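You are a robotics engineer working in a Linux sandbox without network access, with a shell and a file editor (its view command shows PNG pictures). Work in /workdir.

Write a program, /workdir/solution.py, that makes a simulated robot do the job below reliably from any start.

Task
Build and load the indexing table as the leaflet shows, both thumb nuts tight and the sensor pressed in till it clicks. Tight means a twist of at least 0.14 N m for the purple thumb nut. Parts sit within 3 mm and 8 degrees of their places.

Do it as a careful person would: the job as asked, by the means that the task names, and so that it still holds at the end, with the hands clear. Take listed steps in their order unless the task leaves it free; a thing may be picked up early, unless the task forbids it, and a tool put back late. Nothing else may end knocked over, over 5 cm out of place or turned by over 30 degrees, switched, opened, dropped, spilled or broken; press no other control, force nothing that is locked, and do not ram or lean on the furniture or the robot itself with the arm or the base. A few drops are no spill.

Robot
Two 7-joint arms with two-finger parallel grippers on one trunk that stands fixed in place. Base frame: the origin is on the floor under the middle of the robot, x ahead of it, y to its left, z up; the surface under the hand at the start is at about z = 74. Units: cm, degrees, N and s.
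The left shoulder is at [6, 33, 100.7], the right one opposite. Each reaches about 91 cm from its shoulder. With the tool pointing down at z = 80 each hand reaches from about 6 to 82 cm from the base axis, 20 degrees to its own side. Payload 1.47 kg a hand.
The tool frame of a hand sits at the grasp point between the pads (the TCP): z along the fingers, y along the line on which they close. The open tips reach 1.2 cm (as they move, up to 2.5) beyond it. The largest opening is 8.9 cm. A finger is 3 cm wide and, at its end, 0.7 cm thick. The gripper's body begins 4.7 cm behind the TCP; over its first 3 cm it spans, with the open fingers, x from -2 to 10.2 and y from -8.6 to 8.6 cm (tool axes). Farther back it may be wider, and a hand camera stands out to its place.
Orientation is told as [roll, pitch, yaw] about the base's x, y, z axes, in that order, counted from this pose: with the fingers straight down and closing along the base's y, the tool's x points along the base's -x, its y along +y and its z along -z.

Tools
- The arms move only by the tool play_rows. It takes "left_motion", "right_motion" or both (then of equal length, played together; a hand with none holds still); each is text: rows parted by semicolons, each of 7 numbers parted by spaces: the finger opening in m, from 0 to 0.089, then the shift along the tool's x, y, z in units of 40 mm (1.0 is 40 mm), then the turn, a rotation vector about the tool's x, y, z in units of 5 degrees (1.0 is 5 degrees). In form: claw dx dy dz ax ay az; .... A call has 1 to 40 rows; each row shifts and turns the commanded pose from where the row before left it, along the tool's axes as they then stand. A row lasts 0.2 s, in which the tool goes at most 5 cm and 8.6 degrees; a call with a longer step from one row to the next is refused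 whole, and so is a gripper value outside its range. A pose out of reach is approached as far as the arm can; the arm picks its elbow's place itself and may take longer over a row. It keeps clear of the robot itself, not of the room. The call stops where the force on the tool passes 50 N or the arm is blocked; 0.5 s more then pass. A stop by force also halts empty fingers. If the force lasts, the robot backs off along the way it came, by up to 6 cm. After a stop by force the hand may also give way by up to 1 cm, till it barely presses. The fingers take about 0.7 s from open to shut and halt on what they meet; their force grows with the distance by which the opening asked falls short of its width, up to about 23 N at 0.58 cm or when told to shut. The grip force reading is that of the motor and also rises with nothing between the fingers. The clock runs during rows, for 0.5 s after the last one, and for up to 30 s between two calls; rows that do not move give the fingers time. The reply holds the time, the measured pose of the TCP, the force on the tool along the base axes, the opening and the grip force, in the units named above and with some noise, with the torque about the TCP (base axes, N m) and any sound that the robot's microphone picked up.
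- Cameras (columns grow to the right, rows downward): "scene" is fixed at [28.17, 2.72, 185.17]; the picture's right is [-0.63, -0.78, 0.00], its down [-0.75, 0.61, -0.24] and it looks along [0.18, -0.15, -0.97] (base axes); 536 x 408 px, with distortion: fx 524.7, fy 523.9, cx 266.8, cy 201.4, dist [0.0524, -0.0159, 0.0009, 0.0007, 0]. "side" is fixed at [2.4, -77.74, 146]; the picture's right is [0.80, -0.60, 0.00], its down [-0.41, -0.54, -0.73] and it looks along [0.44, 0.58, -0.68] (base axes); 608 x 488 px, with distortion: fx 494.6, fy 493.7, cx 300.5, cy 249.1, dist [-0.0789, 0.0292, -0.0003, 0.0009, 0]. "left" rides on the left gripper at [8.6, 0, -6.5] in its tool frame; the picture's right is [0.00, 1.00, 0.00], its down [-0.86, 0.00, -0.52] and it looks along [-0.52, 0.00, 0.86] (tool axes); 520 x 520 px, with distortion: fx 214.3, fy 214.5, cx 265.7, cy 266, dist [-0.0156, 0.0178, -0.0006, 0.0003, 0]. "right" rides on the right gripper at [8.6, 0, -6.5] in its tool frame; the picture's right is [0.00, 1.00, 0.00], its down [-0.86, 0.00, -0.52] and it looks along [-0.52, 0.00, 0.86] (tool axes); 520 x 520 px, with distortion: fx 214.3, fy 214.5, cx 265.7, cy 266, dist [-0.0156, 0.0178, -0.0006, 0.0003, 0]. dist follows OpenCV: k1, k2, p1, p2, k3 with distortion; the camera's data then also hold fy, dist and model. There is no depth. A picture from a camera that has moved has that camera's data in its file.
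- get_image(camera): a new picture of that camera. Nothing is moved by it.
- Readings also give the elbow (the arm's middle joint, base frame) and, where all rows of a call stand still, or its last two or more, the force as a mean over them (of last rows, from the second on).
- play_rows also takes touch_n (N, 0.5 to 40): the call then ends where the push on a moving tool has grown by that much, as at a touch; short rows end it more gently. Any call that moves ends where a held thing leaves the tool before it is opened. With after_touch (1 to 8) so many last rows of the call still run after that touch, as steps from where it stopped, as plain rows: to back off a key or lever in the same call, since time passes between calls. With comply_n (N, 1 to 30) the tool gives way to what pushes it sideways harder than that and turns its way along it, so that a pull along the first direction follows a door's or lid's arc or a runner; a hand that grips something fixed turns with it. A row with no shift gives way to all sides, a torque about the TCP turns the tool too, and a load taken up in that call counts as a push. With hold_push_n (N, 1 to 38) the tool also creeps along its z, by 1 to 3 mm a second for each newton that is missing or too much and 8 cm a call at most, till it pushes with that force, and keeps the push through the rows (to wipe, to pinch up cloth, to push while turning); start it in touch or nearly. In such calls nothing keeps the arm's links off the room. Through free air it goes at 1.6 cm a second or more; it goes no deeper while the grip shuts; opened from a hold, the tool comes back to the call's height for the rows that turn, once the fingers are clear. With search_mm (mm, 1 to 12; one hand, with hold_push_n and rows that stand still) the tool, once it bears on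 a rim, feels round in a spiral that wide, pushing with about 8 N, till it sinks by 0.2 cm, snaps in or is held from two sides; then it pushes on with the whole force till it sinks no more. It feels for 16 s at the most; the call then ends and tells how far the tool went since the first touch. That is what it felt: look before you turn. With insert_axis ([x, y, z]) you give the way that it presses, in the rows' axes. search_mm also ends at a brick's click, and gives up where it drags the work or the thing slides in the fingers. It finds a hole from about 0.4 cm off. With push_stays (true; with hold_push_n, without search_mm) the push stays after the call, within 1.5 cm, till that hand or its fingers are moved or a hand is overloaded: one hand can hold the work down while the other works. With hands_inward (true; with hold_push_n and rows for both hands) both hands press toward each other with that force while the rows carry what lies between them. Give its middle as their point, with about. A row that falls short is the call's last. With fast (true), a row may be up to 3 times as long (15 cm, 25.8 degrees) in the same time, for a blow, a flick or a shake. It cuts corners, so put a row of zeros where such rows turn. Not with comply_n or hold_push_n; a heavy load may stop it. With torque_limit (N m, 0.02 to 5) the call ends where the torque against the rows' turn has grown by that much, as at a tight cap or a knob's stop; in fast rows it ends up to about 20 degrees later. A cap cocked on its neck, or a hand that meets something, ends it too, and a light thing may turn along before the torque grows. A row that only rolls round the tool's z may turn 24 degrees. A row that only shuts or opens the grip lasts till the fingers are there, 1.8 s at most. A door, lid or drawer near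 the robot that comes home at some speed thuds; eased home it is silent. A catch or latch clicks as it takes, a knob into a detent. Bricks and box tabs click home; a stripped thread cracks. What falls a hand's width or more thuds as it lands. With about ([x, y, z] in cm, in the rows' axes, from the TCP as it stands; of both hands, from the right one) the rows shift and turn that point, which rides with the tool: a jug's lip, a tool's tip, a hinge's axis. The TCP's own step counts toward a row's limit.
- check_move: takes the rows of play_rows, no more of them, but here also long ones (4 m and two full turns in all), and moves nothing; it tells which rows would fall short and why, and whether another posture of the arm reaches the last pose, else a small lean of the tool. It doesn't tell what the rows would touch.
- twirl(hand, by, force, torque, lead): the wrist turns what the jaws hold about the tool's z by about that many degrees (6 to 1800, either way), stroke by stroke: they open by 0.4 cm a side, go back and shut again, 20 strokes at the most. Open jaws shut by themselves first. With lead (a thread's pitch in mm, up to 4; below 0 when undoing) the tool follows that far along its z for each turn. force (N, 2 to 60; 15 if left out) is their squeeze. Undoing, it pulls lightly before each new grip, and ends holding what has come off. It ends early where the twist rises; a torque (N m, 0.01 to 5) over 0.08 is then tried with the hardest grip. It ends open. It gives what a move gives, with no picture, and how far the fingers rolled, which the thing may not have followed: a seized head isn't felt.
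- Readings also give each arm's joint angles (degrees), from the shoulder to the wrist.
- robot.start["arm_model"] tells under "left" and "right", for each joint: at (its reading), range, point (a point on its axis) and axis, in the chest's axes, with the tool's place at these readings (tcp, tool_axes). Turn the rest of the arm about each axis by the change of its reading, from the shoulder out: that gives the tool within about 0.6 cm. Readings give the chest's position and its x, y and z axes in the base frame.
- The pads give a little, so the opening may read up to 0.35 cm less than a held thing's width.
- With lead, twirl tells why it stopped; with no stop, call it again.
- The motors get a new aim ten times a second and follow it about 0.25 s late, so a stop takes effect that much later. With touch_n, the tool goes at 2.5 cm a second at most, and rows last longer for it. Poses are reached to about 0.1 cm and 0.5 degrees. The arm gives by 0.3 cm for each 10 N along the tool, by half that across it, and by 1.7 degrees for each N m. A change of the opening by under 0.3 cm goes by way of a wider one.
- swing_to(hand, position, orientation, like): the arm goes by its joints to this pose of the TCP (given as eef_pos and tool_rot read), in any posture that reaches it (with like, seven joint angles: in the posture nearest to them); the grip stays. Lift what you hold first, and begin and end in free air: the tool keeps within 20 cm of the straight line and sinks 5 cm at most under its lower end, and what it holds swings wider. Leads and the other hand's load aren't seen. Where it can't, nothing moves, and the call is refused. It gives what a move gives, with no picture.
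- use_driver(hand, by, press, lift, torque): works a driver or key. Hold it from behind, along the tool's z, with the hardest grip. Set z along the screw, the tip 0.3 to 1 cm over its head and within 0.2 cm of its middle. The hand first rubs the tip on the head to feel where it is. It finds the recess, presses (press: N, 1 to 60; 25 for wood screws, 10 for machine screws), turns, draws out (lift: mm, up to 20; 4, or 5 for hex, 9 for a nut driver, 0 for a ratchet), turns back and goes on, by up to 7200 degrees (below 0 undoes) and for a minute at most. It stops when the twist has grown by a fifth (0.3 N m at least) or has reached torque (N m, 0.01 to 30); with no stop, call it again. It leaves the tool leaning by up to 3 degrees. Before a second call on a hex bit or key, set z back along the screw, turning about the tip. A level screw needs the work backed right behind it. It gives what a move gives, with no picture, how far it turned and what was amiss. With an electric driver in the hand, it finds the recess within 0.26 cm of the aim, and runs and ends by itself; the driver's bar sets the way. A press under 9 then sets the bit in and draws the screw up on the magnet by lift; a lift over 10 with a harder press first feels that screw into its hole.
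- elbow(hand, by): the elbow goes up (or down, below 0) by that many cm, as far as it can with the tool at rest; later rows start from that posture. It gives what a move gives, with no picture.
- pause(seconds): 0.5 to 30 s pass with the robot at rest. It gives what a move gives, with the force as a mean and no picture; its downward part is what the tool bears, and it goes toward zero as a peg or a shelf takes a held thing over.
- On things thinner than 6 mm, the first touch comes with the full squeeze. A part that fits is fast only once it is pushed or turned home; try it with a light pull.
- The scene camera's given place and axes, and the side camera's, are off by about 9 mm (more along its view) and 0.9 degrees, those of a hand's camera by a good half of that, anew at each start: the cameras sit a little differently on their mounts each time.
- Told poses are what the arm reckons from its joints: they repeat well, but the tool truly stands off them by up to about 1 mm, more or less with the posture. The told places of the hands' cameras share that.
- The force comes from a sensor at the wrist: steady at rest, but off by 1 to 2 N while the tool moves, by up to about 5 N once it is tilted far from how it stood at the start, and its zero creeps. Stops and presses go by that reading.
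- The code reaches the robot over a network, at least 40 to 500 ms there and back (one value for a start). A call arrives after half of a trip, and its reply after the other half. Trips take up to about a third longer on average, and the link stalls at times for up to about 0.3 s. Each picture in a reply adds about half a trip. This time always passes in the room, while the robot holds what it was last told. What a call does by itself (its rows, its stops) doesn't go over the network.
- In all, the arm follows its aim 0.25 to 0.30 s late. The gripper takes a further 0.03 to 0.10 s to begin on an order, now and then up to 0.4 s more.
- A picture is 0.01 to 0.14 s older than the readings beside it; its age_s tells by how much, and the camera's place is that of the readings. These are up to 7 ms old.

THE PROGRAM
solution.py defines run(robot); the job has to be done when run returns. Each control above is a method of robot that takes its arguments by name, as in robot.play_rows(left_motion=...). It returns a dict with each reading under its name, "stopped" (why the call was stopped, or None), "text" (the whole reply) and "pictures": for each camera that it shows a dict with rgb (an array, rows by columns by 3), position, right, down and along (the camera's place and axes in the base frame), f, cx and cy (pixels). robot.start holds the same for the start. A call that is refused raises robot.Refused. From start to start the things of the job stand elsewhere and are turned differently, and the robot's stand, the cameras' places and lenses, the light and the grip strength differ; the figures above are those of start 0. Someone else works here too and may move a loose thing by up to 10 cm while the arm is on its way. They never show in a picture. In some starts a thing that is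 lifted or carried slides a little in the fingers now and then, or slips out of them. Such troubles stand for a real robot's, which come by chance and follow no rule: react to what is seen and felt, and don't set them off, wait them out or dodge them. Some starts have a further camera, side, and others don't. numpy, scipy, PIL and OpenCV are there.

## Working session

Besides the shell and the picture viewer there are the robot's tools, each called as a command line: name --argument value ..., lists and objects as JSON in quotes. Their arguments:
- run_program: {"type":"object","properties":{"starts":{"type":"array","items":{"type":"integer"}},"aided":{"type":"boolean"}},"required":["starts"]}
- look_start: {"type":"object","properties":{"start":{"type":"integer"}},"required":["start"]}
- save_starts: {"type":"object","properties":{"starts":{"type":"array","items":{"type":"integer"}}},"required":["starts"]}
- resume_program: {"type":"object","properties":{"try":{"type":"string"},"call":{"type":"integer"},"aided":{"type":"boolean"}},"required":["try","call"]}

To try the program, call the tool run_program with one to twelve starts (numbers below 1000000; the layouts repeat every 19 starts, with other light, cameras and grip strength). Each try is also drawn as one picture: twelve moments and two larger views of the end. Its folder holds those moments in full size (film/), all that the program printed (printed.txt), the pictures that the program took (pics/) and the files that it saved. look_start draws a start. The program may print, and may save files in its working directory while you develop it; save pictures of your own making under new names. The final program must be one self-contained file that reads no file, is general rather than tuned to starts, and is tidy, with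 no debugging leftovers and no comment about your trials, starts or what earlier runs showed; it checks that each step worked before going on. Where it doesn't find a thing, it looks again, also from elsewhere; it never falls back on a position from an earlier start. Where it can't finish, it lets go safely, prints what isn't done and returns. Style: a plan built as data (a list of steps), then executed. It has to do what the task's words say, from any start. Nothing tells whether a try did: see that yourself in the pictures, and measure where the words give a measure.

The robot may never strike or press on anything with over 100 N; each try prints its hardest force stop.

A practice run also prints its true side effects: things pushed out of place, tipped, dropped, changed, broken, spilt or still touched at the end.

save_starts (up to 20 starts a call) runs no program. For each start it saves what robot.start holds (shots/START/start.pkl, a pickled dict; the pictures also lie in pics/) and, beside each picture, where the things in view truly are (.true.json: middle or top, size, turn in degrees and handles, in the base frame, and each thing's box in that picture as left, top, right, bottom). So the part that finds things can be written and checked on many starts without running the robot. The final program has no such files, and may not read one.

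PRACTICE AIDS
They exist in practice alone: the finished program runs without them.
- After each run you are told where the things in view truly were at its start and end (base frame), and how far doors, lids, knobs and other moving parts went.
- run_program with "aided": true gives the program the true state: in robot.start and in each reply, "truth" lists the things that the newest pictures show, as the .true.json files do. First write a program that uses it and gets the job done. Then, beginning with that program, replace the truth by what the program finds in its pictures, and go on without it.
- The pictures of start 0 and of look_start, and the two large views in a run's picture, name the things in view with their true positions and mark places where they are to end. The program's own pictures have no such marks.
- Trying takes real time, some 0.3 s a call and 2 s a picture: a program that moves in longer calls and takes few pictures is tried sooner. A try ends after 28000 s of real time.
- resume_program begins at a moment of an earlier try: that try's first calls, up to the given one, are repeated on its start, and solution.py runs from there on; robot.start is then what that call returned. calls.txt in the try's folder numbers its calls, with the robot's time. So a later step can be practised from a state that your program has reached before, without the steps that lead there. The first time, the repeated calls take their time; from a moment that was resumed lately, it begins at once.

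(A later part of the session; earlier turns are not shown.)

```bash
cd /workdir; cat src/g_job.py
```

```text
# ---------------------------------------------------------------- the plan

# Each step puts one part `onto` another, at a `place` in that one's frame. From `entry` above its seat on,
# the part is guided by a spindle or a hole. `finish` names what has to be done there before letting go.
Step = namedtuple("Step", "name kind colour onto place entry finish", defaults=[None])
PLAN = [
    Step("bush on the tall spindle", BUSH, "brass", "spindle plate", (TABLE_SPINDLE, 0, 1.2), 8.8),
    Step("bush on the short spindle", BUSH, "brass", "spindle plate", (DRIVE_SPINDLE, 0, 1.2), 7.3),
    Step("drive wheel", DRIVE, "orange", "spindle plate", (DRIVE_SPINDLE, 0, 2.8), 5.7, "square_up"),
    Step("star wheel", STAR, "grey", "spindle plate", (TABLE_SPINDLE, 0, 2.8), 7.2),
    Step("table plate", TABLE, "grey", "star wheel", (0, 0, 3.4), 3.8),
    Step("nut on the tall spindle", NUT, "purple", "spindle plate", (TABLE_SPINDLE, 0, 8.8), 1.2, "tighten"),
    Step("nut on the short spindle", NUT, "purple", "spindle plate", (DRIVE_SPINDLE, 0, 7.3), 1.2, "tighten"),
    Step("cup by the sensor", CUP, "blue", "table plate", (*SENSOR_NEST, 0.1), 0.7),
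    Step("cup at the back", CUP, "blue", "table plate", (*BACK_NEST, 0.1), 0.7),
    Step("cup by the label", CUP, "blue", "table plate", (*LABEL_NEST, 0.1), 0.7),
    Step("cup by the drive wheel", CUP, "blue", "table plate", (*DRIVE_NEST, 0.1), 0.7),
    Step("red slug", SLUG, "red", "cup by the sensor", (0, 0, 1.1), 1.2),
    Step("black slug", SLUG, "black", "cup by the label", (0, 0, 1.1), 1.2),
    Step("yellow slug", SLUG, "yellow", "cup at the back", (0, 0, 1.1), 1.2, "square_up"),
    Step("sensor", SENSOR, "green", "spindle plate", (SOCKET, 0, 1.2), 1.2, "press_home"),
]
OVERVIEW = [(50, 36, 90), (42, 30, 150), (50, 20, -90)]   # x, y and heading of the left hand; mirrored for the right
CALIBRATION = [(-20, 0), (-135, -15), (135, 28), (80, -20)]   # heading, from straight out, and lean
THREAD_PITCH, THREAD_START = 1.25, 0.85   # mm; cm above the nut's seat
TIGHT, TIGHTENING = 0.16, 0.22   # N m
PLAY = 0.25   # how far above its seat a part may seem to be when it is home
ATTEMPTS = 12


# ---------------------------------------------------------------- doing the job

class Job:
    def __init__(self, robot):
        self.arms = [Arm(robot, "left"), Arm(robot, "right")]
        self.arm = self.arms[0]   # the one at work; the other is parked
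        self.scene = Scene([Thing(step.name, step.kind, step.colour) for step in PLAN])
        self.move = self.held = None   # the move under way, and its thing's pose in the tool's frame

    # ---- getting about

    def use(self, arm):
        if arm is not self.arm or abs(arm.joints[2]) > 50:
            self.travel(self.arm.ready, WIDE_OPEN)
            if arm is not self.arm:
                self.arm.swing(self.arm.parked)
            self.arm = arm
            arm.swing(arm.ready)

    def travel(self, end, opening=None):
        """Go up, across and down to a pose; the fingers open or close on the way across."""
        arm, load = self.arm, self.move and self.move.thing
        skin = finger_skin(round(opening or arm.opening, 1), 0)
        if load:
            points = apply(self.held, np.concatenate([prism.skin[::25] for prism in load.kind.prisms]))
            skin = np.r_[skin, points, points + UP]
        relief = Relief(self.scene.obstacles(load))
        try:
            first, *waypoints = route(arm, end, relief, skin)
        except Trouble:
            self.rise(SAFE_HEIGHT + 6)
            arm.swing(arm.ready)
            first, *waypoints = route(arm, end, relief, skin)
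        if opening and apply(arm.pose, skin)[:, 2].min() < SAFE_HEIGHT - 1.5:
            arm.move(first)
        arm.claw = opening or arm.claw
        above = shift(z=min(waypoints[-1][2, 3] - end[2, 3], 6)) @ end
        if arm.chain.solve(above)[1][0] < 0:
            above = end
        arm.move(first, *waypoints, above, pace=0.7 if load else 1.0)
        if above[2, 3] > end[2, 3] + 0.01 and arm.feel(end, 7, 0.5):
            raise Trouble("something is in the way")

    def rise(self, level=SAFE_HEIGHT):
        """Draw the hand up till it, and what it holds, is clear of the things."""
        arm, points = self.arm, finger_skin(round(self.arm.opening, 1), 0)
        if self.move:
            points = np.r_[points, apply(self.held, self.move.thing.kind.corners)]
        height = level - apply(arm.pose, points)[:, 2].min()
        if height > 0:
            clear = backed_off(arm.pose, min(height, 3))
            poses = np.array([shift(z=more) @ clear for more in spaced(0, max(height - 3, 0), 1)])
            top = poses[max(np.sum(arm.chain.solve(poses)[1] > 0) - 1, 0)]
            if not self.move:
                arm.move(clear, top, pace=0.4)
            elif arm.feel(top, 9, 0.5):
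                self.let_go()
                raise Trouble("a part is stuck")

    # ---- looking

    def overview(self, ahead):
        """Pictures of the whole bench from high up, by each hand in turn."""
        views = []
        for arm, other in self.arms, self.arms[::-1]:
            other.swing(other.parked)
            self.arm, own = arm, []
            for x, y, heading in OVERVIEW:
                arm.swing(hand_pose((x + ahead, y * arm.side - 8, 106), heading * arm.side))
                own.append(arm.look())
            arm.camera.balance(own)
            views += own
        return views

    def survey(self):
        """Find the spindle plate, learn from it how the hands' cameras sit, and find the other things."""
        scene = self.scene
        for ahead in (0, -8, 5):
            views = self.overview(ahead)
            if scene.find_fixtures(views):
                for arm in self.arms[::-1]:
                    self.use(arm)
                    outward = bearing(scene.plate.middle - arm.chain.shoulder)
                    views += [self.look_at(scene.plate.middle, [], 24, outward + heading * arm.side, lean)
                              for heading, lean in CALIBRATION]
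                scene.calibrate_on_plate(views)
            if not scene.plate.lost and not scene.leaflet.lost:
                break
        if scene.plate.lost:
            raise Missing("the spindle plate was not found")
        scene.review(Chart(views, WORKSPACE))
        scene.calibrate_on_parts(views)

    def look_at(self, point, earlier, distance, heading=None, lean=0):
        arm = self.arm
        heading = arm.lean_and_heading(arm.pose)[1] if heading is None else heading
        around = [thing.body for thing in self.scene.known() if np.linalg.norm(thing.middle - point) > 1]
        relief = Relief(self.scene.obstacles(self.move and self.move.thing))
        self.travel(viewpoint(arm, point, relief, around, earlier, distance, heading, lean), None if self.move else WIDE_OPEN)
        return arm.look()

    def look_around(self, point, distance):
        """A chart of a place from three sides."""
        if not self.move:
            self.use(min(self.arms, key=lambda arm: max(abs(np.linalg.norm((point - arm.chain.shoulder)[:2]) - 42), 14)
                         - 3 * (arm is self.arm) + 2 * len(arm.mishaps)))
        views = []
        for _ in range(3):
            views.append(self.look_at(point, views, distance))
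        return Chart(views, np.repeat(point[:2], 2) + distance * np.array([-1, 1, -1, 1]))

    def locate(self, thing):
        """Measure a thing from close by. If it is not where it was last seen, search the bench from there outward."""
        scene, distance = self.scene, 19 + max(thing.kind.radius - 2, 0)
        last = (scene.mat if thing.place is None else thing).middle
        spots = apply(scene.mat.pose, lattice((-10, 16), np.linspace(-45, 45, 4), [0]))
        finds = []
        for point in [last, *sorted(spots, key=lambda spot: np.linalg.norm(spot - last))]:
            chart = self.look_around(point, distance if point is last else 27)
            merit = scene.find(thing, chart)
            if merit and np.linalg.norm(thing.middle - point) > 4:
                chart = self.look_around(thing.middle, distance)
                merit = scene.find(thing, chart)
            finds += [(thing.pose, merit)] if merit else []
            if merit > FAIR_MERIT:
                break
        if not finds:
            raise Missing(f"the {thing.name} was not found")
        thing.place, thing.lost = best_fit(finds)[0], False
        scene.review(chart)

    def sight_load(self, view):
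        """Measure how the thing sits in the fingers: it may have slid down, swung or turned."""
        thing = self.move.thing
        guess, edges = view.tool @ self.held, [self.scene.edges_of(thing, [each.body for each in self.scene.assembly()])]
        pose, support = best_fit(fit([view], edges, shift(z=-slid) @ guess, (0.02, 0.02, 1, 0.3, 0.3, 0.5), (6, 4, 3, 2, 2))
                                 for slid in (0, 0.5, 1))
        self.note("load", (pose - guess)[:3, 3], rotation_vector(pose @ inverse(guess)), support) #DEBUG
        if support < 0.5:
            swung = (turned_about(shift(z=-slid) @ guess, apply(view.tool, 1.5 * UP), angle * view.tool[:3, 1])
                     for slid in (0, 0.7) for angle in (-30, -15, 0, 15, 30))
            other = best_fit(fit([view], edges, each, (0.1, 0.1, 0.5, 2, 2, 2), (9, 6, 4, 3, 2, 2)) for each in swung)
            self.note(" swung", (other[0] - guess)[:3, 3], rotation_vector(other[0] @ inverse(guess)), other[1]) #DEBUG
            pose, support = other if other[1] > support + 0.15 else (pose, support)
        if thing.kind.wheel:
            pose = pose @ turn(z=turn_seen([view], *edges, pose, thing.kind.period / 2))
            self.note(" turn", yaw_of(inverse(guess) @ pose), turn_seen.support) #DEBUG
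        if support > 0.3:
            self.held = inverse(view.tool) @ pose

    def sight_assembly(self, views):
        """Measure where the spindle plate stands and how the wheels on it are turned. Tells whether it is still there."""
        scene, load = self.scene, [(self.move.thing.kind.prisms, views[0].tool @ self.held)] if self.move else []
        pose, support = fit(views, [scene.edges_from(scene.plate, load)], scene.plate.pose, ON_LEVEL, (6, 4, 3, 2, 2))
        self.note("plate", (pose - scene.plate.pose)[:3, 3], yaw_of(pose), support) #DEBUG
        if support < 0.26:
            return False
        scene.plate.place = pose
        for wheel in scene.assembly():
            if wheel.kind.wheel and not any(other.base is wheel and other.kind.wheel for other in scene.assembly()):
                wheel.place = wheel.place @ turn(z=turn_seen(views, scene.edges_from(wheel, load), wheel.pose, 9))
                self.note(" ", wheel.name, scene.skew(wheel), turn_seen.support) #DEBUG
        return True

    def seat(self, step):
        return self.scene.things[step.onto].pose @ shift(*step.place)

    def sits(self, step, pose, height=0.0):
        """Whether a part with this pose is on its seat; with a height, whether it is on its way in from there."""
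        offset = inverse(self.seat(step)) @ pose
        x, y, z = apply(offset, step.kind.middle * UP) - step.kind.middle * UP
        return (math.hypot(x, y) < 0.4 and -0.6 < z < height + 0.45 and tilt_of(offset) < 8
                and (height > 0 or step.kind.period == ROUND or abs(wrap(yaw_of(offset), step.kind.period)) < 6.5))

    def seen_seated(self, step, views, height=0.0):
        thing = self.scene.things[step.name]
        edges = self.scene.edges_of(thing, [other.body for other in self.scene.assembly(thing)])
        guess = self.seat(step)
        if step.kind.wheel:
            guess = guess @ turn(z=turn_seen(views, edges, guess, step.kind.period / 2))
        pose, support = best_fit(fit(views, [edges], guess @ shift(z=z), (0.1, 0.1, 0.3, 1, 1, 3), (5, 3, 2, 2))
                                 for z in (0, 0.5, 1))
        self.note("seated", (inverse(self.seat(step)) @ pose)[:3, 3], rotation_vector(inverse(self.seat(step)) @ pose), support) #DEBUG
        return support > 0.4 and self.sits(step, pose, height)

    def faults(self, steps, views):
        """Those of these steps whose parts are not seen on their seats; the parts then count as loose again."""
        self.sight_assembly(views)
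        faulty = [step for step in steps if not self.seen_seated(step, views)]
        for step in faulty:
            self.scene.things[step.name].unmount()
        return faulty

    # ---- handling

    def take(self, move):
        """Close the fingers on a thing, after a last look at it."""
        arm, thing = move.arm, move.thing
        self.use(arm)
        self.travel(backed_off(move.pick.tool, 4), move.width + 2 * move.pick.gap)
        edges = [self.scene.edges_of(thing, [other.body for other in self.scene.known(thing)])]
        view = arm.look()
        pose, support = fit([view], edges, thing.pose, (0.3, 0.3, FIXED, FIXED, FIXED, 0.3), (5, 3, 2, 2))
        self.note("last look", (pose - thing.pose)[:3, 3], support, thing.colour_seen([view], pose)) #DEBUG
        if support < 0.38 or thing.colour_seen([view], pose) < 0.15 and support < 0.55:
            raise Trouble(f"the {thing.name} has moved")
        tool = pose @ move.grasp
        arm.move(backed_off(tool, 3.5))
        if arm.feel(tool, 5, 0.3) and not arm.near(tool, 0.3, 5):
            raise Trouble(f"the fingers met something at the {thing.name}")
        arm.grip(move.width - 1)
        if abs(arm.opening - move.width) > 0.4:
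            arm.grip(move.width + 2 * move.pick.gap)
            raise Trouble(f"the fingers did not close on the {thing.name}")
        view = arm.look()
        guess = shift(z=tool[2, 3] - view.tool[2, 3]) @ view.tool @ inverse(move.grasp)
        pose, support = fit([view], edges, guess, (0.2, 0.2, FIXED, 0.1, 0.1, 0.5), (5, 3, 2, 2))
        self.note("gripped", arm.opening, (view.tool - tool)[:3, 3], (pose - guess)[:3, 3] @ tool[:3, :3], support) #DEBUG
        self.move, self.held = move, inverse(view.tool) @ (pose if support > 0.35 else guess)

    def let_go(self):
        move, self.move = self.move, None
        move.thing.base, move.thing.place = None, self.arm.pose @ self.held
        self.arm.grip(move.width + 2 * min(move.place.gap, 0.6))
        self.rise()

    def set_down(self):
        """Put the thing in the fingers on the mat."""
        arm, move = self.arm, self.move
        self.travel(backed_off(move.place.tool, 3))
        self.check_load(arm.look())
        tool = move.place.tool @ inverse(self.held @ move.grasp)
        arm.move(backed_off(tool, 2))
        if arm.feel(shift(z=move.place.lift - 0.1) @ tool, 4, 0.15) and not arm.near(tool, 1.3, 5):
            raise Trouble("something lies on the spot")
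        self.let_go()
        if tilt_of(move.thing.pose) < 40:
            move.thing.place = levelled(move.thing.pose, move.thing.kind)

    def check_load(self, view):
        if abs(self.arm.opening - self.move.width) > 0.5:
            raise Trouble("a part slipped out of the fingers")
        self.sight_load(view)
        if tilt_of(self.move.grasp @ self.held) > 8:
            raise Trouble("a part has swung in the fingers")

    def way_to_go(self, step):
        """How much lower the thing in the fingers has to come. A bush may be let go above its seat, to slide home."""
        slid = -(self.move.grasp @ self.held)[2, 3]
        end = THREAD_START if step.kind is NUT else max(self.move.place.lift - slid, 0)
        self.note(" at", (inverse(self.seat(step)) @ self.arm.pose @ self.held)[:3, 3], end, (self.arm.reply["stopped"] or "")[28:80]) #DEBUG
        return (inverse(self.seat(step)) @ self.arm.pose @ self.held)[2, 3] - end

    def bring(self, step):
        """Carry the thing in the fingers over its seat, line it up by sight and lower it till it touches."""
        arm = self.arm
        turned = inverse(self.seat(step)) @ self.move.place.tool @ inverse(self.move.grasp)

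        def tool_at(height):
            return self.seat(step) @ frame(height * UP, turned[:3, :3]) @ inverse(self.held)

        self.travel(tool_at(step.entry + 2))
        view = arm.look()
        self.check_load(view)
        if not self.sight_assembly([view]):
            self.locate(self.scene.plate)
            raise Trouble("the spindle plate has moved")
        arm.heard = ""
        arm.move(tool_at(step.entry + 1))
        self.note(" miss", (arm.pose - arm.goal)[:3, 3], rotation_vector(arm.pose @ inverse(arm.goal))) #DEBUG
        arm.feel(tool_at(step.entry + 0.7 - self.way_to_go(step)), 4, max(step.entry / 34, 0.12))

    def work_in(self, step):
        """Where a part has caught on a rim, feel for the way in; a wheel may also need a little turn to and fro."""
        arm = self.arm
        if self.way_to_go(step) > PLAY:
            self.sight_load(arm.look())
        for again in (False, True):
            if self.way_to_go(step) > PLAY or step.kind is NUT and not again:
                arm.play([arm.pose] * 5, hold_push_n=7, search_mm=3, insert_axis=(-arm.pose[2, :3]).tolist())
            if self.way_to_go(step) > PLAY and step.kind.wheel:
                axis, angles = apply(arm.pose, self.held[:3, 3]), 4 * np.sin(np.linspace(0, 2 * math.pi, 24))
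                arm.play([turned_about(arm.pose, axis, angle * UP) for angle in angles], hold_push_n=3)
        if self.way_to_go(step) > PLAY:
            raise Trouble(f"the {step.name} does not go home")

    def tighten(self, step):
        """Run the nut down its thread, with the fingertips kept above the hub under it, and try the twist."""
        arm = self.arm
        height = self.seat(step)[2, 3] + tip_reach(NUT.widths[0]) + 0.55
        for by in [360] + [720] * 5:
            stiff = arm.twirl(by, TIGHTENING, THREAD_PITCH)
            self.note("twirl", arm.reply.get("fingers rolled"), arm.reply["stopped"], (inverse(self.seat(step)) @ arm.pose @ self.held)[:3, 3], arm.joints[6], arm.heard) #DEBUG
            arm.grip(NUT.widths[0] + 1)
            arm.move(shift(z=height - arm.pose[2, 3]) @ arm.pose)
            view = arm.look()
            if not self.seen_seated(step, [view], step.entry):
                break
            if stiff and self.seen_seated(step, [view]) and self.bears_twist():
                return
        self.let_go()
        raise Trouble(f"the {step.name} does not get tight")

    def bears_twist(self):
        arm = self.arm
        arm.grip(0)
        stopped = arm.play([arm.pose @ turn(z=0.2 * row) for row in range(ROWS_PER_CALL)], torque_limit=TIGHT)
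        self.note("twist", stopped, arm.heard) #DEBUG
        return "torque grew" in stopped

    def square_up(self, step):
        """Turn the wheel that bears the thing in the fingers, or is that thing, till it is in line with the plate."""
        arm, thing = self.arm, self.move.thing
        wheel = thing if step.kind.wheel else self.scene.things["table plate"]
        for _ in range(5):
            if wheel is thing:
                self.sight_load(arm.look())
                thing.place = arm.pose @ self.held
            else:
                self.sight_assembly([arm.look()])
            skew = self.scene.skew(wheel)
            self.note("skew", skew) #DEBUG
            if abs(skew) < 1.0:
                break
            arm.play(arm.line(arm.pose, turned_about(arm.pose, wheel.middle, -skew * UP), 0.1), touch_n=6)
            wheel.place = wheel.place @ turn(z=-skew)

    def press_home(self, step):
        arm = self.arm
        for force in (10, 16, 24):
            if not arm.clicked:
                arm.play([arm.pose] * 10, hold_push_n=force)
                self.note("press", force, arm.heard) #DEBUG
                arm.play([shift(z=0.02 * force) @ arm.pose] * 2)
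        if not arm.clicked:
            raise Trouble(f"the {step.name} does not click")

    # ---- one step

    def choose_move(self, step):
        """How to get on with a step's part; if the fingers have no room at it, how to put a neighbour aside."""
        scene, thing = self.scene, self.scene.things[step.name]
        arms = sorted(self.arms, key=lambda arm: arm is not self.arm)
        for each in sorted(scene.loose(), key=lambda other: np.linalg.norm(other.middle - thing.middle))[:3]:
            seat = seat_target(step.kind, self.seat(step), step.entry) if each is thing else None
            if each is not thing:
                self.locate(each)
            move = plan_move(each, seat, Relief(scene.obstacles(each, *scene.riders(each))), arms)
            if move:
                return move
        raise Trouble(f"neither hand can get at the {step.name}")

    def replan(self, seat):
        """Choose anew where to bring the thing in the fingers."""
        thing = self.move.thing
        thing.place = self.arm.pose @ self.held
        hold = (0, self.move.width, inverse(self.held)[None])
        move = plan_move(thing, seat, Relief(self.scene.obstacles(thing)), [self.arm], hold)
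        back = self.move._replace(grasp=inverse(self.held), place=self.move.pick, final=False)
        self.move = move._replace(pick=self.move.pick) if move else back

    def recover(self, seat):
        """After a mishap, draw back. A thing that is still in the fingers is then bound for this seat, or the mat."""
        arm = self.arm
        if self.move:
            arm.grip(self.move.width - 1)
            if abs(arm.opening - self.move.width) > 0.5:
                thing, self.move = self.move.thing, None
                thing.base, thing.place, thing.lost = None, levelled(arm.pose @ self.held, thing.kind), True
        self.rise()
        if self.move:
            self.replan(seat if self.move.final else None)

    def attempt(self, step):
        """Take a step's part, or what is in its way, one move further. Tells whether the step is done."""
        thing, entered = self.scene.things[step.name], False
        if not self.move:
            self.locate(thing)
            if self.sits(step, thing.pose) and (thing.finished or not step.finish):
                thing.mount(self.scene.things[step.onto], step.place)
                return True
            move = self.choose_move(step)
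            entered = move.final and self.sits(step, thing.pose, step.entry)
            self.take(move)
            if not entered:
                self.rise()
        if not self.move.final:
            self.set_down()
            return False
        if not entered:
            self.bring(step)
        self.work_in(step)
        if step.finish:
            getattr(self, step.finish)(step)
            thing.finished = True
        self.let_go()
        thing.mount(self.scene.things[step.onto], step.place)
        return not self.faults([step], [self.arm.look()])

    def carry_out(self, step):
        thing, mishaps, reason = self.scene.things[step.name], 0, f"the {step.name} would not stay in place"
        for arm in self.arms:
            arm.mishaps.clear()
        for _ in range(ATTEMPTS):
            try:
                if mishaps:
                    self.recover(seat_target(step.kind, self.seat(step), step.entry) if mishaps % 2 else None)
                if self.attempt(step):
                    return
                mishaps = 0
            except Missing:
                raise
            except Trouble as trouble:
                self.note("TROUBLE", trouble, self.arm.joints) #DEBUG
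                self.arm.mishaps.append(self.arm.goal)
                mishaps, reason = mishaps + 1, str(trouble)
        raise Trouble(reason)

    def inspect(self):
        """The steps that have to be done again, judged by the parts that still show."""
        scene, table = self.scene, self.scene.things["table plate"]
        views = self.look_around(scene.plate.middle + 5 * UP, 25).views
        faulty = self.faults([step for step in PLAN if step.kind is DRIVE or not scene.riders(scene.things[step.name])], views)
        shaken = [rider for step in faulty for rider in scene.riders(scene.things[step.name])]
        if abs(scene.skew(table)) > 2.5:
            shaken.append(scene.things["yellow slug"])
        for thing in shaken:
            thing.unmount()
            thing.finished = False
        return [step for step in PLAN if scene.things[step.name].base is None]

    def withdraw(self):
        """Put down whatever is still held and take both hands out of the way."""
        for _ in range(3):
            try:
                self.recover(None)
                if self.move:
                    self.set_down()
                self.travel(self.arm.ready, WIDE_OPEN)
                self.arm.swing(self.arm.parked)
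                return
            except Trouble as trouble:
                print(f"The {self.arm.name} hand was held up while withdrawing: {trouble}.")

    def note(self, *things): pass #DEBUG


def run(robot):
    job, to_do = Job(robot), list(PLAN)
    try:
        job.survey()
        for _ in range(3):
            while to_do:
                job.carry_out(to_do[0])
                to_do.pop(0)
            to_do = job.inspect()
            if not to_do:
                break
        else:
            raise Trouble("some parts do not look right")
        print("The indexing table is built and loaded.")
    except Trouble as trouble:
        print(f"Stopped: {trouble}. Not done: {', '.join(step.name for step in to_do) or 'the last inspection'}.")
    job.withdraw()
```

```bash
cd /workdir; cat src/a_geometry.py src/b_parts.py
```

```text
import math
from collections import namedtuple
from functools import cached_property, lru_cache
from itertools import chain, islice, product

import cv2
import numpy as np
from scipy.spatial.transform import Rotation

# ---------------------------------------------------------------- geometry (cm, degrees)

UP = np.array([0.0, 0.0, 1.0])


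def frame(position=(0, 0, 0), axes=np.eye(3)):
    pose = np.eye(4)
    pose[:3, :3] = axes
    pose[:3, 3] = position
    return pose


def shift(x=0.0, y=0.0, z=0.0):
    return frame((x, y, z))


def turn(x=0.0, y=0.0, z=0.0):
    """The turn by this rotation vector, as a pose."""
    return frame(axes=cv2.Rodrigues(np.radians([x, y, z], dtype=float))[0])


def inverse(pose):
    return frame(-pose[:3, :3].T @ pose[:3, 3], pose[:3, :3].T)


def apply(pose, points):
    return np.asarray(points, float) @ pose[:3, :3].T + pose[:3, 3]


def carried(poses, points):
    """Where points that ride on a body are, for each of its poses."""
    return points @ poses[:, :3, :3].transpose(0, 2, 1) + poses[:, None, :3, 3]


def rotation_vector(axes):
    return Rotation.from_matrix(axes[..., :3, :3]).as_rotvec(degrees=True)


def turned_about(pose, point, vector):
    return shift(*point) @ turn(*vector) @ shift(*-np.asarray(point)) @ pose


def unit(vectors):
    return vectors / np.maximum(np.linalg.norm(vectors, axis=-1, keepdims=True), 1e-12)


def swing_between(start, end):
    """The shortest rotation vector that takes one direction to another."""
    axis = np.cross(start, end)
    return unit(axis) * math.degrees(math.atan2(np.linalg.norm(axis), np.dot(start, end)))


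def wrap(angle, period=360.0):
    return (angle + period / 2) % period - period / 2


def bearing(vector):
    return math.degrees(math.atan2(vector[1], vector[0]))


def tilt_of(pose):
    return math.degrees(math.acos(np.clip(pose[2, 2], -1, 1)))


def yaw_of(pose):
    return bearing((turn(*swing_between(pose[:3, 2], UP)) @ pose)[:3, 0])


def arc(radius, start, end, centre=(0, 0), count=12):
    angles = np.radians(np.linspace(start, end, count))
    return np.c_[np.cos(angles), np.sin(angles)] * radius + centre


def circle(radius, centre=(0, 0)):
    count = 4 * int(6 + 2 * radius)
    return arc(radius, 0, 360 - 360 / count, centre, count)


def rectangle(x0, x1, y0, y1):
    return np.array([[x0, y0], [x1, y0], [x1, y1], [x0, y1]], float)


def at_height(points, z):
    return np.c_[points, np.full(len(points), float(z))]


def spaced(start, end, spacing):
    return np.linspace(start, end, math.ceil(np.linalg.norm(np.subtract(end, start)) / spacing) + 1)


def lattice(*axes):
    return np.stack(np.meshgrid(*axes, indexing="ij"), -1).reshape(-1, len(axes))


class Box:
    """A block given as (x0, x1, y0, y1, z0, z1), grown by a margin."""

    def __init__(self, bounds, margin=0.0):
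        self.low, self.high = np.array(bounds[::2]) - margin, np.array(bounds[1::2]) + margin
        self.corners = lattice(*zip(self.low, self.high))

    def skin(self, spacing):
        points = lattice(*(spaced(low, high, spacing) for low, high in zip(self.low, self.high)))
        return points[((points == self.low) | (points == self.high)).any(1)]


class Prism:
    """An outline with holes, drawn up from z0 to z1. `edges` names those that show in pictures."""

    def __init__(self, outline, z0, z1, holes=(), edges="top bottom sides", bevel=0.0):
        self.outline, self.z0, self.z1, self.holes = outline, z0, z1, list(holes)
        self.edges = edges.split()
        self.corners = np.r_[at_height(outline, z0), at_height(outline, z1)]
        self.low, self.high = self.corners.min(0), self.corners.max(0)
        self.size = np.linalg.norm(self.high - self.low)
        self.cell = max(0.03, self.size / 500)
        cells = np.ceil((self.high - self.low)[1::-1] / self.cell).astype(int) + 1
        self.solid = cv2.erode(self.drawn(cells, self.low[:2], self.cell), np.ones((3, 3)), borderValue=0) > 0
        self.rim_points, self.rim_tangents = self._rims(bevel)

    def drawn(self, cells, origin, cell, pose=np.eye(4)):
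        """The prism from above, as a picture."""
        picture = np.zeros(cells, np.uint8)
        for loop, value in [(self.outline, 1)] + [(hole, 0) for hole in self.holes]:
            pixels = (apply(pose, at_height(loop, 0))[:, :2] - origin) / cell
            cv2.fillPoly(picture, [np.round(pixels * 16).astype(np.int32)], value, shift=4)
        return picture

    def _rims(self, bevel):
        rim = self.outline - bevel * unit(self.outline - self.outline.mean(0))
        loops = [(loop, self.z1 - bevel) for loop in [rim] + self.holes if "top" in self.edges]
        loops += [(rim, self.z0 + bevel)] * ("bottom" in self.edges)
        points, tangents = [np.zeros((0, 3))], [np.zeros((0, 3))]
        for loop, z in loops:
            loop = at_height(loop, z)
            for start, end in zip(loop, np.roll(loop, -1, 0)):
                count = math.ceil(np.linalg.norm(end - start) / max(0.45, self.size / 50))
                points.append(start + np.outer((np.arange(count) + 0.5) / count, end - start))
                tangents.append(np.tile(unit(end - start), (count, 1)))
        return np.concatenate(points), np.concatenate(tangents)

    @cached_property
    def skin(self):
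        """Points that cover the surface densely."""
        stride = max(int(0.1 / self.cell), 1)
        face = np.argwhere(self.solid[::stride, ::stride])[:, ::-1] * stride * self.cell + self.low[:2]
        rim = np.concatenate([spaced(*ends, 0.1) for ends in zip(self.outline, np.roll(self.outline, -1, 0))])
        walls = [at_height(rim, z) for z in spaced(self.z0, self.z1, 0.1)]
        return np.concatenate([at_height(face, self.z0), at_height(face, self.z1), *walls])

    def edge_samples(self, eye):
        """Points and directions along the rims, and along the sides' outline as seen from the eye."""
        if "sides" not in self.edges:
            return self.rim_points, self.rim_tangents
        step, sight = np.roll(self.outline, -1, 0) - self.outline, eye[:2] - self.outline
        facing = step[:, 1] * sight[:, 0] > step[:, 0] * sight[:, 1]
        feet = self.outline[facing != np.roll(facing, 1)]
        heights = np.arange(self.z0 + 0.2, self.z1 - 0.1, 0.3)
        sides = np.c_[np.repeat(feet, len(heights), 0), np.tile(heights, len(feet))]
        return np.r_[self.rim_points, sides], np.r_[self.rim_tangents, np.tile(UP, (len(sides), 1))]

    def blocks(self, points, eye):
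        """For each point, whether this solid lies between it and the eye."""
        sight = eye - points + 1e-9
        first, second = (self.low + 0.02 - points) / sight, (self.high - 0.02 - points) / sight
        enter = np.maximum(np.minimum(first, second).max(1), 0.3 / np.linalg.norm(sight, axis=1))
        leave = np.minimum(np.maximum(first, second).min(1), 1)
        blocked = enter < leave
        if blocked.any():
            share = enter[blocked, None] + (leave - enter)[blocked, None] * np.linspace(0, 1, 12)
            path = points[blocked, None, :2] + share[..., None] * sight[blocked, None, :2]
            cells = np.round((path - self.low[:2]) / self.cell).astype(int)
            blocked[blocked] = self.solid[cells[..., 1], cells[..., 0]].any(1)
        return blocked


def hidden(points, eye, bodies):
    """For each point, whether one of the (prisms, pose) bodies hides it from the eye."""
    result = np.zeros(len(points), bool)
    for prisms, pose in bodies:
        back = inverse(pose)
        local, local_eye = apply(back, points), apply(back, eye)
        for prism in prisms:
            result |= prism.blocks(local, local_eye)
    return result


def buried(points, bodies):
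    """For each point, whether it lies inside one of the bodies."""
    return hidden(points - 0.35 * UP, points, bodies)


# ---------------------------------------------------------------- the shapes of the things and of the hand

BENCH, MAT_TOP, PLATE_TOP = 74.0, 75.2, 76.4
BORE = 0.44
TABLE_SPINDLE, DRIVE_SPINDLE, SOCKET = -2.4, 6.085, -11.1   # along the spindle plate
NEST_RADIUS = 4.2
SENSOR_NEST, BACK_NEST, LABEL_NEST, DRIVE_NEST = NESTS = NEST_RADIUS * np.array([(-1, 0), (0, 1), (0, -1), (1, 0)])
ROUND = 15   # the period of a round part: the step in which headings are tried


class Kind:
    """A shape that stands on its origin and repeats every `period` degrees about its z axis.

    Its first prism is the one searched for in pictures. The fingers close on the `band` of its height,
    which is `width` wide; a `wheel` has a flange under that band. `tilts` are those it may lie in.
    """

    def __init__(self, prisms, period, width=0.0, band=(0, 0), tilts=(), wheel=False, convex=True):
        self.prisms, self.period, self.band, self.tilts = prisms, period, band, tilts
        self.wheel, self.convex = wheel, convex
        self.widths = np.atleast_1d(width)
        self.corners = np.concatenate([prism.corners for prism in prisms])
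        self.main_corners = self.corners if period == ROUND else prisms[0].corners   # of what is in its own colour
        self.height = self.corners[:, 2].max()
        self.radius = np.linalg.norm(self.corners[:, :2], axis=1).max()
        self.middle = (prisms[0].z0 + prisms[0].z1) / 2
        self.reversible = len(prisms) == 1


def ring(radius, z0, z1, bore=BORE, edges="top bottom sides", bevel=0.03):
    return Prism(circle(radius), z0, z1, [circle(bore)] if bore else [], edges, bevel)


def star_outline():
    slot = np.r_[[[5.85, -1.22], [5.97, -0.45]], arc(0.45, 270, 90, (2.45, 0), 7), [[5.97, 0.45], [5.85, 1.22]]]
    quarter = np.r_[arc(4.76, 219, 141, (8.485, 0), 14), apply(turn(z=45), at_height(slot, 0))[:, :2]]
    return np.concatenate([apply(turn(z=angle), at_height(quarter, 0))[:, :2] for angle in (0, 90, 180, 270)])


def socket_outline():
    half = np.array([[1.45, -1.85], [1.45, 1.85], [0.55, 1.85], [0.55, 1.5], [1.1, 1.5], [1.1, -1.5]])
    return np.r_[half, half[::-1] * (-1, 1)] + (SOCKET, 0)


MAT = Kind([Prism(rectangle(-15.9, 15.9, -39.8, 39.8), 0, 1.2, edges="top")], 180)
LEAFLET = Kind([Prism(rectangle(0, 29.7, -21, 21), -0.2, 0, edges="top")], 360)
LEAFLET_SLOPE = 62.0
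PLATE = Kind([Prism(rectangle(-13.4, 13.4, -7.5, 7.5), 0, 1.2, edges="top"),
              Prism(rectangle(-4.27, 4.27, -7.23, -6.22), 1.19, 1.2, edges="top"),
              Prism(socket_outline(), 1.2, 2.4),
              Prism(circle(0.4, (TABLE_SPINDLE, 0)), 1.2, 10.0, edges="sides"),
              Prism(circle(0.4, (DRIVE_SPINDLE, 0)), 1.2, 8.5, edges="sides")], 360)
BUSH = Kind([ring(1.1, 0, 1.6)], ROUND, 2.2, (0, 1.6), (30, 60, 90))
DRIVE = Kind([Prism(np.r_[arc(4.7, 8.6, 351.4, count=56), arc(0.7, -90, 90, (6, 0), 9)], 0, 0.6),
              Prism(np.r_[arc(4.7, 45, 315, count=48), arc(6.15, 208, 152, (8.485, 0))], 0.6, 1.6, edges="top sides"),
              ring(1.4, 1.6, 4.5, edges="top sides"),
              Prism(circle(0.3, (6, 0)), 0.6, 1.6, edges="sides")], 360, 2.8, (1.6, 4.5), wheel=True)
STAR = Kind([Prism(star_outline(), 0.7, 1.5),
             ring(1.6, 0, 3.4, edges="sides"),
             Prism(rectangle(-0.9, 0.9, -0.9, 0.9), 3.4, 4.2, [circle(BORE)], "top")],
            90, 3.2, (1.5, 3.4), wheel=True, convex=False)
TABLE = Kind([Prism(circle(6.2), 0, 0.8, [circle(1.23, nest) for nest in NESTS], "top"),
              ring(1.55, 0.8, 2.6, 0.5, edges="top sides")], 90, 3.1, (0.8, 2.6), wheel=True)
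NUT = Kind([ring(1.25, 0.42, 1.5), ring(0.8, 0, 0.42, edges="bottom sides")], ROUND, 2.5, (0.42, 1.5), (45, 90, 135, 180))
CUP = Kind([ring(1.85, 0.7, 1.1, 0, "bottom sides"), ring(1.85, 1.1, 2.3, 1.6, "top sides"), ring(1.18, 0, 0.7, 0)],
           ROUND, 3.7, (0.7, 2.3), (25, 55, 90, 135, 180))
SLUG = Kind([ring(1.48, 0, 2.4, 0)], ROUND, 2.96, (0, 2.4), (30, 60, 90))
SENSOR = Kind([Prism(rectangle(-1.05, 1.05, -1.47, 1.47), 6.5, 9.1),
               Prism(rectangle(-1.05, 1.05, -1.47, 1.47), 0, 6.5)], 360, (3.0, 2.2), (0, 9.1), (30, 45, 60, 75, 90))
SENSOR_MARKS = [((1.15, 0, 7.75), "red"), ((-0.6, 0, 9.15), "orange yellow")]   # its lens and its lamp


def tip_reach(opening):
    """How far the fingertips stand out beyond the TCP; the fingers swing on links."""
    return math.sqrt(5.5 ** 2 - (opening / 2 - 0.9) ** 2) - 3.0


def finger_boxes(opening, gap=0.0):
    """The room that the fingers take while each opens by a further gap, from the tips up, in the tool's frame."""
    pad, tip = opening / 2, tip_reach(opening)
    levels = [(0.75, 0.0, 1.2), (1.3, 1.2, 4.2), (2.2, 4.2, 5.3), (3.4, 5.3, 6.6), (4.2, 6.6, 9.5)]
    return [(-1.6, 1.6, *sorted((side * pad, side * (pad + gap + thickness))), tip - upper, tip - lower)
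            for thickness, lower, upper in levels for side in (-1, 1)]


HAND_BOXES = [(-3.0, 3.0, -5.3, 5.3, -8.0, -4.7), (-5.8, 3.8, -5.3, 5.3, -24.0, -8.0),
              (7.2, 10.3, -1.7, 1.7, -8.0, -5.2), (3.8, 11.2, -1.7, 1.7, -12.5, -7.5)]
HAND_CORNERS = np.concatenate([Box(box).corners for box in HAND_BOXES])
```

```bash
cd /workdir; cat src/c_vision.py
```

```text
# ---------------------------------------------------------------- pictures

CAMERA_MOUNT = frame((8.63, 0, -6.47), np.array([[0, -0.856, -0.517], [1, 0, 0], [0, -0.517, 0.856]]))
MAT_RGB = np.array([62.0, 92.0, 88.0])
COLOURS = {   # ranges of hue, saturation and brightness in a picture balanced on the mat; a weight may follow
    "red": [(-25, 12, 0.33, 1, 25, 999)],
    "orange": [(13, 31, 0.5, 1, 35, 999)],
    "yellow": [(34, 66, 0.55, 1, 25, 999)],
    "green": [(105, 152, 0.3, 1, 25, 999)],
    "teal": [(158, 190, 0.17, 0.6, 30, 999)],
    "blue": [(198, 236, 0.22, 1, 20, 999)],
    "purple": [(242, 305, 0.2, 1, 20, 999)],
    "grey": [(0, 360, 0, 0.16, 70, 999)],
    # shiny things also mirror the mat, the bench and the lamps
    "brass": [(34, 66, 0.55, 1, 25, 999), (50, 122, 0.4, 1, 0, 999), (50, 70, 0.2, 1, 200, 999)],
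    "black": [(0, 360, 0, 0.21, 0, 70), (0, 360, 0, 0.21, 70, 110, 0.4), (100, 200, 0, 1, 0, 26), (15, 110, 0, 0.62, 0, 44)],
}


def within(hue, saturation, value, h0, h1, s0, s1, v0, v1, weight=1.0):
    inside = ((hue - h0) % 360 <= h1 - h0) & (s0 <= saturation) & (saturation <= s1) & (v0 <= value) & (value <= v1)
    return inside * np.uint8(255 * weight)


class Camera:
    """What is learnt about a hand's camera: how it sits on its mount, and its colour cast."""

    def __init__(self):
        self.correction = np.eye(4)
        self.gain = np.ones(3)

    def balance(self, views):
        pixels = np.concatenate([view.smooth[::3, ::3].reshape(-1, 3) for view in views])
        red, green, blue = pixels.T
        teal = (green > 1.2 * red) & (blue > 1.1 * red) & (blue < 1.25 * green) & (green > 30)
        if teal.any():
            self.gain = MAT_RGB / np.median(pixels[teal], 0)


class View:
    """One picture of a hand's camera."""

    def __init__(self, picture, camera, opening):
        self.camera, self.opening = camera, opening
        axes = np.array([picture["right"], picture["down"], picture["along"]], float).T
        self.told = frame(picture["position"], Rotation.from_matrix(axes).as_matrix())
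        self.tool = self.told @ inverse(CAMERA_MOUNT)
        self.focal = np.array([picture["f"], picture.get("fy", picture["f"])])
        self.centre = np.array([picture["cx"], picture["cy"]])
        self.lens = np.array(picture.get("dist", np.zeros(5)), float)
        self.smooth = cv2.GaussianBlur(np.asarray(picture["rgb"], np.float32), (0, 0), 0.7)
        self.masks = {}

    @property
    def pose(self):
        return self.told @ self.camera.correction

    @property
    def eye(self):
        return self.pose[:3, 3]

    def project(self, points):
        local = apply(inverse(self.pose), points)
        depth = np.maximum(local[..., 2], 0.01)
        x, y = np.clip(local[..., 0] / depth, -9, 9), np.clip(local[..., 1] / depth, -9, 9)
        k1, k2, p1, p2, k3 = self.lens
        r = np.minimum(x * x + y * y, 3.2)
        radial = 1 + r * (k1 + r * (k2 + r * k3))
        return np.stack([x * radial + 2 * p1 * x * y + p2 * (r + 2 * x * x),
                         y * radial + 2 * p2 * x * y + p1 * (r + 2 * y * y)], -1) * self.focal + self.centre

    @cached_property
    def clear(self):
        """The part of the picture that the gripper leaves free."""
        clear = np.pad(np.ones(np.subtract(self.smooth.shape[:2], 8), np.uint8), 4)
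        for box in finger_boxes(self.opening + 0.2) + HAND_BOXES[:1]:
            pixels = self.project(apply(self.tool, Box(box, 0.12).corners))
            cv2.fillConvexPoly(clear, cv2.convexHull(np.round(pixels).astype(np.int32)), 0)
        return clear > 0

    def shows(self, pixels):
        cells = np.clip(np.round(pixels).astype(int), 0, np.array(self.clear.shape[::-1]) - 1)
        return self.clear[cells[..., 1], cells[..., 0]]

    def mask(self, colours):
        """Where the picture has one of these colours, as a picture of bytes."""
        if colours not in self.masks:
            planes = cv2.split(cv2.cvtColor(self.smooth * np.float32(self.camera.gain), cv2.COLOR_RGB2HSV))
            found = [within(*planes, *shade) for name in colours.split() for shade in COLOURS[name]]
            self.masks[colours] = cv2.GaussianBlur(np.max(found, 0), (0, 0), 0.9)
        return self.masks[colours]

    def pixel_gradients(self, points, normals):
        """How many pixels each point moves along its normal for a cm along each base axis."""
        moved = self.project(points[:, None] + 0.01 * np.eye(3)) - self.project(points)[:, None]
        return np.einsum("nij,nj->ni", moved, normals) / 0.01


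def sample(picture, pixels):
    """A picture's values at these pixels; bytes count from 0 to 1."""
    flat = np.asarray(pixels, np.float32).reshape(len(pixels), -1, 2)
    values = cv2.remap(picture, flat[..., 0], flat[..., 1], cv2.INTER_LINEAR, borderMode=cv2.BORDER_REPLICATE)
    return values.reshape(pixels.shape[:-1] + picture.shape[2:]) / np.float32(255 if picture.dtype == np.uint8 else 1)


def colour_share(views, points, colours):
    """For each point, the share of the views that show it in one of these colours."""
    pixels = [view.project(points) for view in views]
    shown = [view.shows(each) for view, each in zip(views, pixels)]
    hits = sum(sample(view.mask(colours), each) * seen for view, each, seen in zip(views, pixels, shown))
    return hits / np.maximum(sum(shown), 1)


class Chart:
    """Several views laid on level planes: a thing shows sharply on the plane of its own height."""

    def __init__(self, views, bounds, cell=0.3):
        self.views, self.cell = views, cell
        self.grid = np.stack(np.meshgrid(np.arange(*bounds[:2], cell), np.arange(*bounds[2:], cell), [0.0]), -1)[:, :, 0]
        self.sights, self.shares = {}, {}

    def sight(self, view, z):
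        if (view, z) not in self.sights:
            pixels = view.project(self.grid + z * UP)
            steep = np.linalg.norm(self.grid[..., :2] - view.eye[:2], axis=2) < 1.5 * (view.eye[2] - BENCH)
            self.sights[view, z] = np.float16(pixels), view.shows(pixels) & steep
        return self.sights[view, z]

    def share(self, colours, z):
        if (colours, z) not in self.shares:
            sights = [self.sight(view, z) for view in self.views]
            hits = sum(sample(view.mask(colours), pixels) * seen for view, (pixels, seen) in zip(self.views, sights))
            self.shares[colours, z] = np.float32(hits / np.maximum(sum(seen for _, seen in sights), 2.3))
        return self.shares[colours, z]

    def contrast(self, colours, z, prism, pose):
        """At each place, how much more of the colour lies inside the prism's outline than around it."""
        half = math.ceil((np.linalg.norm(apply(pose, prism.corners)[:, :2], axis=1).max() + 1.5) / self.cell)
        fine = self.cell / 3
        inside = prism.drawn((6 * half + 3,) * 2, -(3 * half + 1) * fine, fine, pose)
        around = (cv2.distanceTransform(1 - inside, cv2.DIST_L2, 3) * fine < 1.3) & (inside == 0)
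        kernel = (inside / inside.sum() - around / around.sum()).reshape(2 * half + 1, 3, -1, 3).sum((1, 3))
        return cv2.filter2D(self.share(colours, z), -1, np.float32(kernel), borderType=cv2.BORDER_CONSTANT)

    def peaks(self, scores, poses, least):
        """The best places in a series of score pictures, each with the pose that belongs to its picture."""
        best, which = np.float32(0), 0
        for index, score in enumerate(scores):
            best, which = np.maximum(score, best), np.where(score > best, index, which)
        while best.max() > least:
            cell = np.unravel_index(best.argmax(), best.shape)
            yield shift(*self.grid[cell]) @ poses[which[cell]]
            best[np.linalg.norm(self.grid - self.grid[cell], axis=2) < 7 * self.cell] = 0


# ---------------------------------------------------------------- fitting shapes to pictures

Edges = namedtuple("Edges", "points gradients offsets weights")
NO_EDGES = Edges(np.zeros((0, 3)), np.zeros((0, 3)), np.zeros(0), np.zeros(0))
FIXED = 0.002
FREE, ON_LEVEL = (0.5, 0.5, 0.5, 3, 3, 3), (1, 1, FIXED, FIXED, FIXED, 5)
ON_SPINDLE, AT_REST = (0.05, 0.05, FIXED, FIXED, FIXED, 1), (FIXED,) * 6


def joined(edges):
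    return Edges(*map(np.concatenate, zip(NO_EDGES, *edges)))


def steps_across(picture, pixels, normals, reach):
    """How a picture changes from pixel to pixel along each normal, and at what offsets."""
    offsets = np.arange(-math.ceil(reach) - 1.5, math.ceil(reach) + 2)
    line = pixels[:, None] + offsets[:, None] * normals[:, None]
    profile = sum(sample(picture, line + side * normals[:, None, ::-1] * (1, -1)) for side in (-1, 0, 1)) / 3
    return np.diff(profile, axis=1), offsets[1:] - 0.5


def strongest_steps(strength, offsets, reach):
    """Along each row of edge strengths, the offset and strength of the best peak, the nearer the better."""
    middle, before, after = strength[:, 1:-1], strength[:, :-2], strength[:, 2:]
    merit = ((middle >= before) & (middle > after)) * np.sqrt(np.maximum(middle, 0))
    best = (merit * np.exp(-(offsets[1:-1] / reach) ** 2)).argmax(1)
    rows = np.arange(len(best))
    a, b, c = before[rows, best], middle[rows, best], after[rows, best]
    fraction = np.clip((a - c) / np.minimum(2 * (a - 2 * b + c), -1e-6), -0.5, 0.5)
    return offsets[best + 1] + fraction * (offsets[1] - offsets[0]), b * (merit[rows, best] > 0)


def by_edges(pieces, others=()):
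    """A matcher that pairs the visible edges of (prisms, place) pieces with the colour steps in a picture."""
    def match(view, pose, reach):
        bodies = [(prisms, pose @ place) for prisms, place in pieces]
        found = [(place, *prism.edge_samples(apply(inverse(place), view.eye))) for prisms, place in bodies for prism in prisms]
        points = np.concatenate([apply(place, each) for place, each, _ in found])
        tangents = np.concatenate([each @ place[:3, :3].T for place, _, each in found])
        seen = view.shows(view.project(points)) & ~hidden(points, view.eye, [*bodies, *others])
        if not seen.any():
            return NO_EDGES
        points, tangents = points[seen], tangents[seen]
        pixels = view.project(points)
        normals = unit(view.project(points + 0.01 * tangents) - pixels)[:, ::-1] * (1, -1)
        steps, offsets = steps_across(view.smooth, pixels, normals, reach)
        offset, strength = strongest_steps(np.linalg.norm(steps, axis=2), offsets, reach)
        return Edges(points, view.pixel_gradients(points, normals), offset, np.clip((strength - 2) / 10, 0, 1))
    return match


def silhouette(view, points):
    """Points spread evenly around a convex shape as a picture shows it, with their pixels and outward normals."""
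    pixels = view.project(points)
    hull = cv2.convexHull(np.float32(pixels), returnPoints=False)[:, 0]
    points, sides = points[hull], pixels[np.roll(hull, -1)] - pixels[hull]
    lengths = np.r_[0, np.linalg.norm(sides, axis=1).cumsum()]
    share, side = np.modf(np.interp((np.arange(48) + 0.5) / 48 * lengths[-1], lengths, range(len(lengths))))
    side = side.astype(int) % len(hull)
    points = points[side] + share[:, None] * (np.roll(points, -1, 0) - points)[side]
    return points, view.project(points), unit(sides)[side, ::-1] * (1, -1)


def by_outline(corners, colours):
    """A matcher that pairs the outline of a convex shape with the border of its colour in a picture."""
    def match(view, pose, reach):
        points, pixels, normals = silhouette(view, apply(pose, corners))
        steps, offsets = steps_across(view.mask(colours), pixels, normals, reach)
        offset, strength = strongest_steps(-steps, offsets, reach)
        edges = Edges(points, view.pixel_gradients(points, normals), offset, np.clip(4 * strength, 0, 1))
        return Edges(*(each[view.shows(pixels)] for each in edges))
    return match


def motion_rows(edges, point):
    """How the edges move for a shift (cm) and a turn (degrees) about the point."""
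    return np.c_[edges.gradients, np.radians(np.cross(edges.points - point, edges.gradients))]


def solve_robustly(rows, edges, reach, spread, pull):
    """Least squares that discounts outliers; the less an unknown's spread, the more it is drawn to `pull`.

    Also gives the share of the edges that the pictures bear out.
    """
    step, stiffness = np.zeros(rows.shape[1]), 1 / np.square(spread)
    for width in max(reach / 3, 0.8) * np.array([4, 2, 1, 1]):
        weight = edges.weights / (1 + ((edges.offsets - rows @ step) / width) ** 2) ** 2
        step = np.linalg.solve(rows.T * weight @ rows + np.diag(stiffness), rows.T * weight @ edges.offsets + stiffness * pull)
    return step, float(np.mean(edges.weights * np.exp(-((edges.offsets - rows @ step) / (0.6 * reach)) ** 2)))


def nudged(pose, step):
    return shift(*step[:3]) @ turned_about(pose, pose[:3, 3], step[3:])


def fit(views, matchers, guess, spread, reaches):
    """Move a pose till it matches the views, looking less far (in pixels) each round.

    `spread` tells how far off the guess may be, in shifts and turns along the base's axes.
    Gives the pose and its support, from 0 to 1.
    """
    pose, moved, support = guess, np.zeros(6), 0.0
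    for reach in reaches:
        edges = joined(match(view, pose, reach) for view in views for match in matchers)
        if len(edges.points) < 10:
            return guess, 0.0
        step, support = solve_robustly(motion_rows(edges, pose[:3, 3]), edges, reach, spread, -moved)
        pose, moved = nudged(pose, step), moved + step
    return pose, support


def best_fit(fits):
    return max(fits, key=lambda each: each[1])


def turn_seen(views, match, pose, span):
    """By how many degrees, within the span, a wheel is turned from this pose; 0 if the pictures do not tell."""
    def tried(angle):
        turned, _ = fit(views, [match], pose @ turn(z=angle), ON_SPINDLE, (4, 3, 2))
        edges = joined(match(view, turned, 2) for view in views)
        levers = np.degrees(np.abs(motion_rows(edges, turned[:3, 3])[:, 5])) / np.linalg.norm(edges.gradients, axis=1)
        borne_out = (edges.weights * np.exp(-(edges.offsets / 1.2) ** 2))[levers > 2]
        return turned, borne_out.sum() / (len(borne_out) + 10)

    best, support = best_fit(tried(angle) for angle in spaced(-span, span, 3))
    turn_seen.support = support; turn_seen.tried = tried #DEBUG
    return yaw_of(inverse(pose) @ best) if support > 0.38 else 0.0


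def calibrate(views, matchers, poses, reaches):
    """Find how the cameras sit on their mounts, together with the poses of things that stand level."""
    cameras = list(dict.fromkeys(view.camera for view in views))
    spread = np.r_[np.tile(ON_LEVEL, len(poses)), np.tile([0.1, 0.1, 0.1, 0.3, 0.3, 0.3], len(cameras))]
    for reach in reaches:
        found, rows = [], []
        for view in views:
            for index, (match, pose) in enumerate(zip(matchers, poses)):
                if np.linalg.norm(pose[:3, 3] - view.eye) < 42:
                    edges = match(view, pose, reach)
                    row = np.zeros((len(edges.points), len(poses) + len(cameras), 2, 3))
                    row[:, index] = motion_rows(edges, pose[:3, 3]).reshape(-1, 2, 3) * [(1, 1, 0), (0, 0, 1)]
                    row[:, len(poses) + cameras.index(view.camera)] = \
                        -motion_rows(edges, view.eye).reshape(-1, 2, 3) @ view.pose[:3, :3]
                    found.append(edges)
                    rows.append(row.reshape(len(row), len(spread)))
        step, support = solve_robustly(np.concatenate(rows), joined(found), reach, spread, 0)
        steps = step.reshape(-1, 6)
        poses = [nudged(pose, step) for pose, step in zip(poses, steps)]
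        for camera, step in zip(cameras, steps[len(poses):]):
            camera.correction = camera.correction @ shift(*step[:3]) @ turn(*step[3:])
    return poses, support
```

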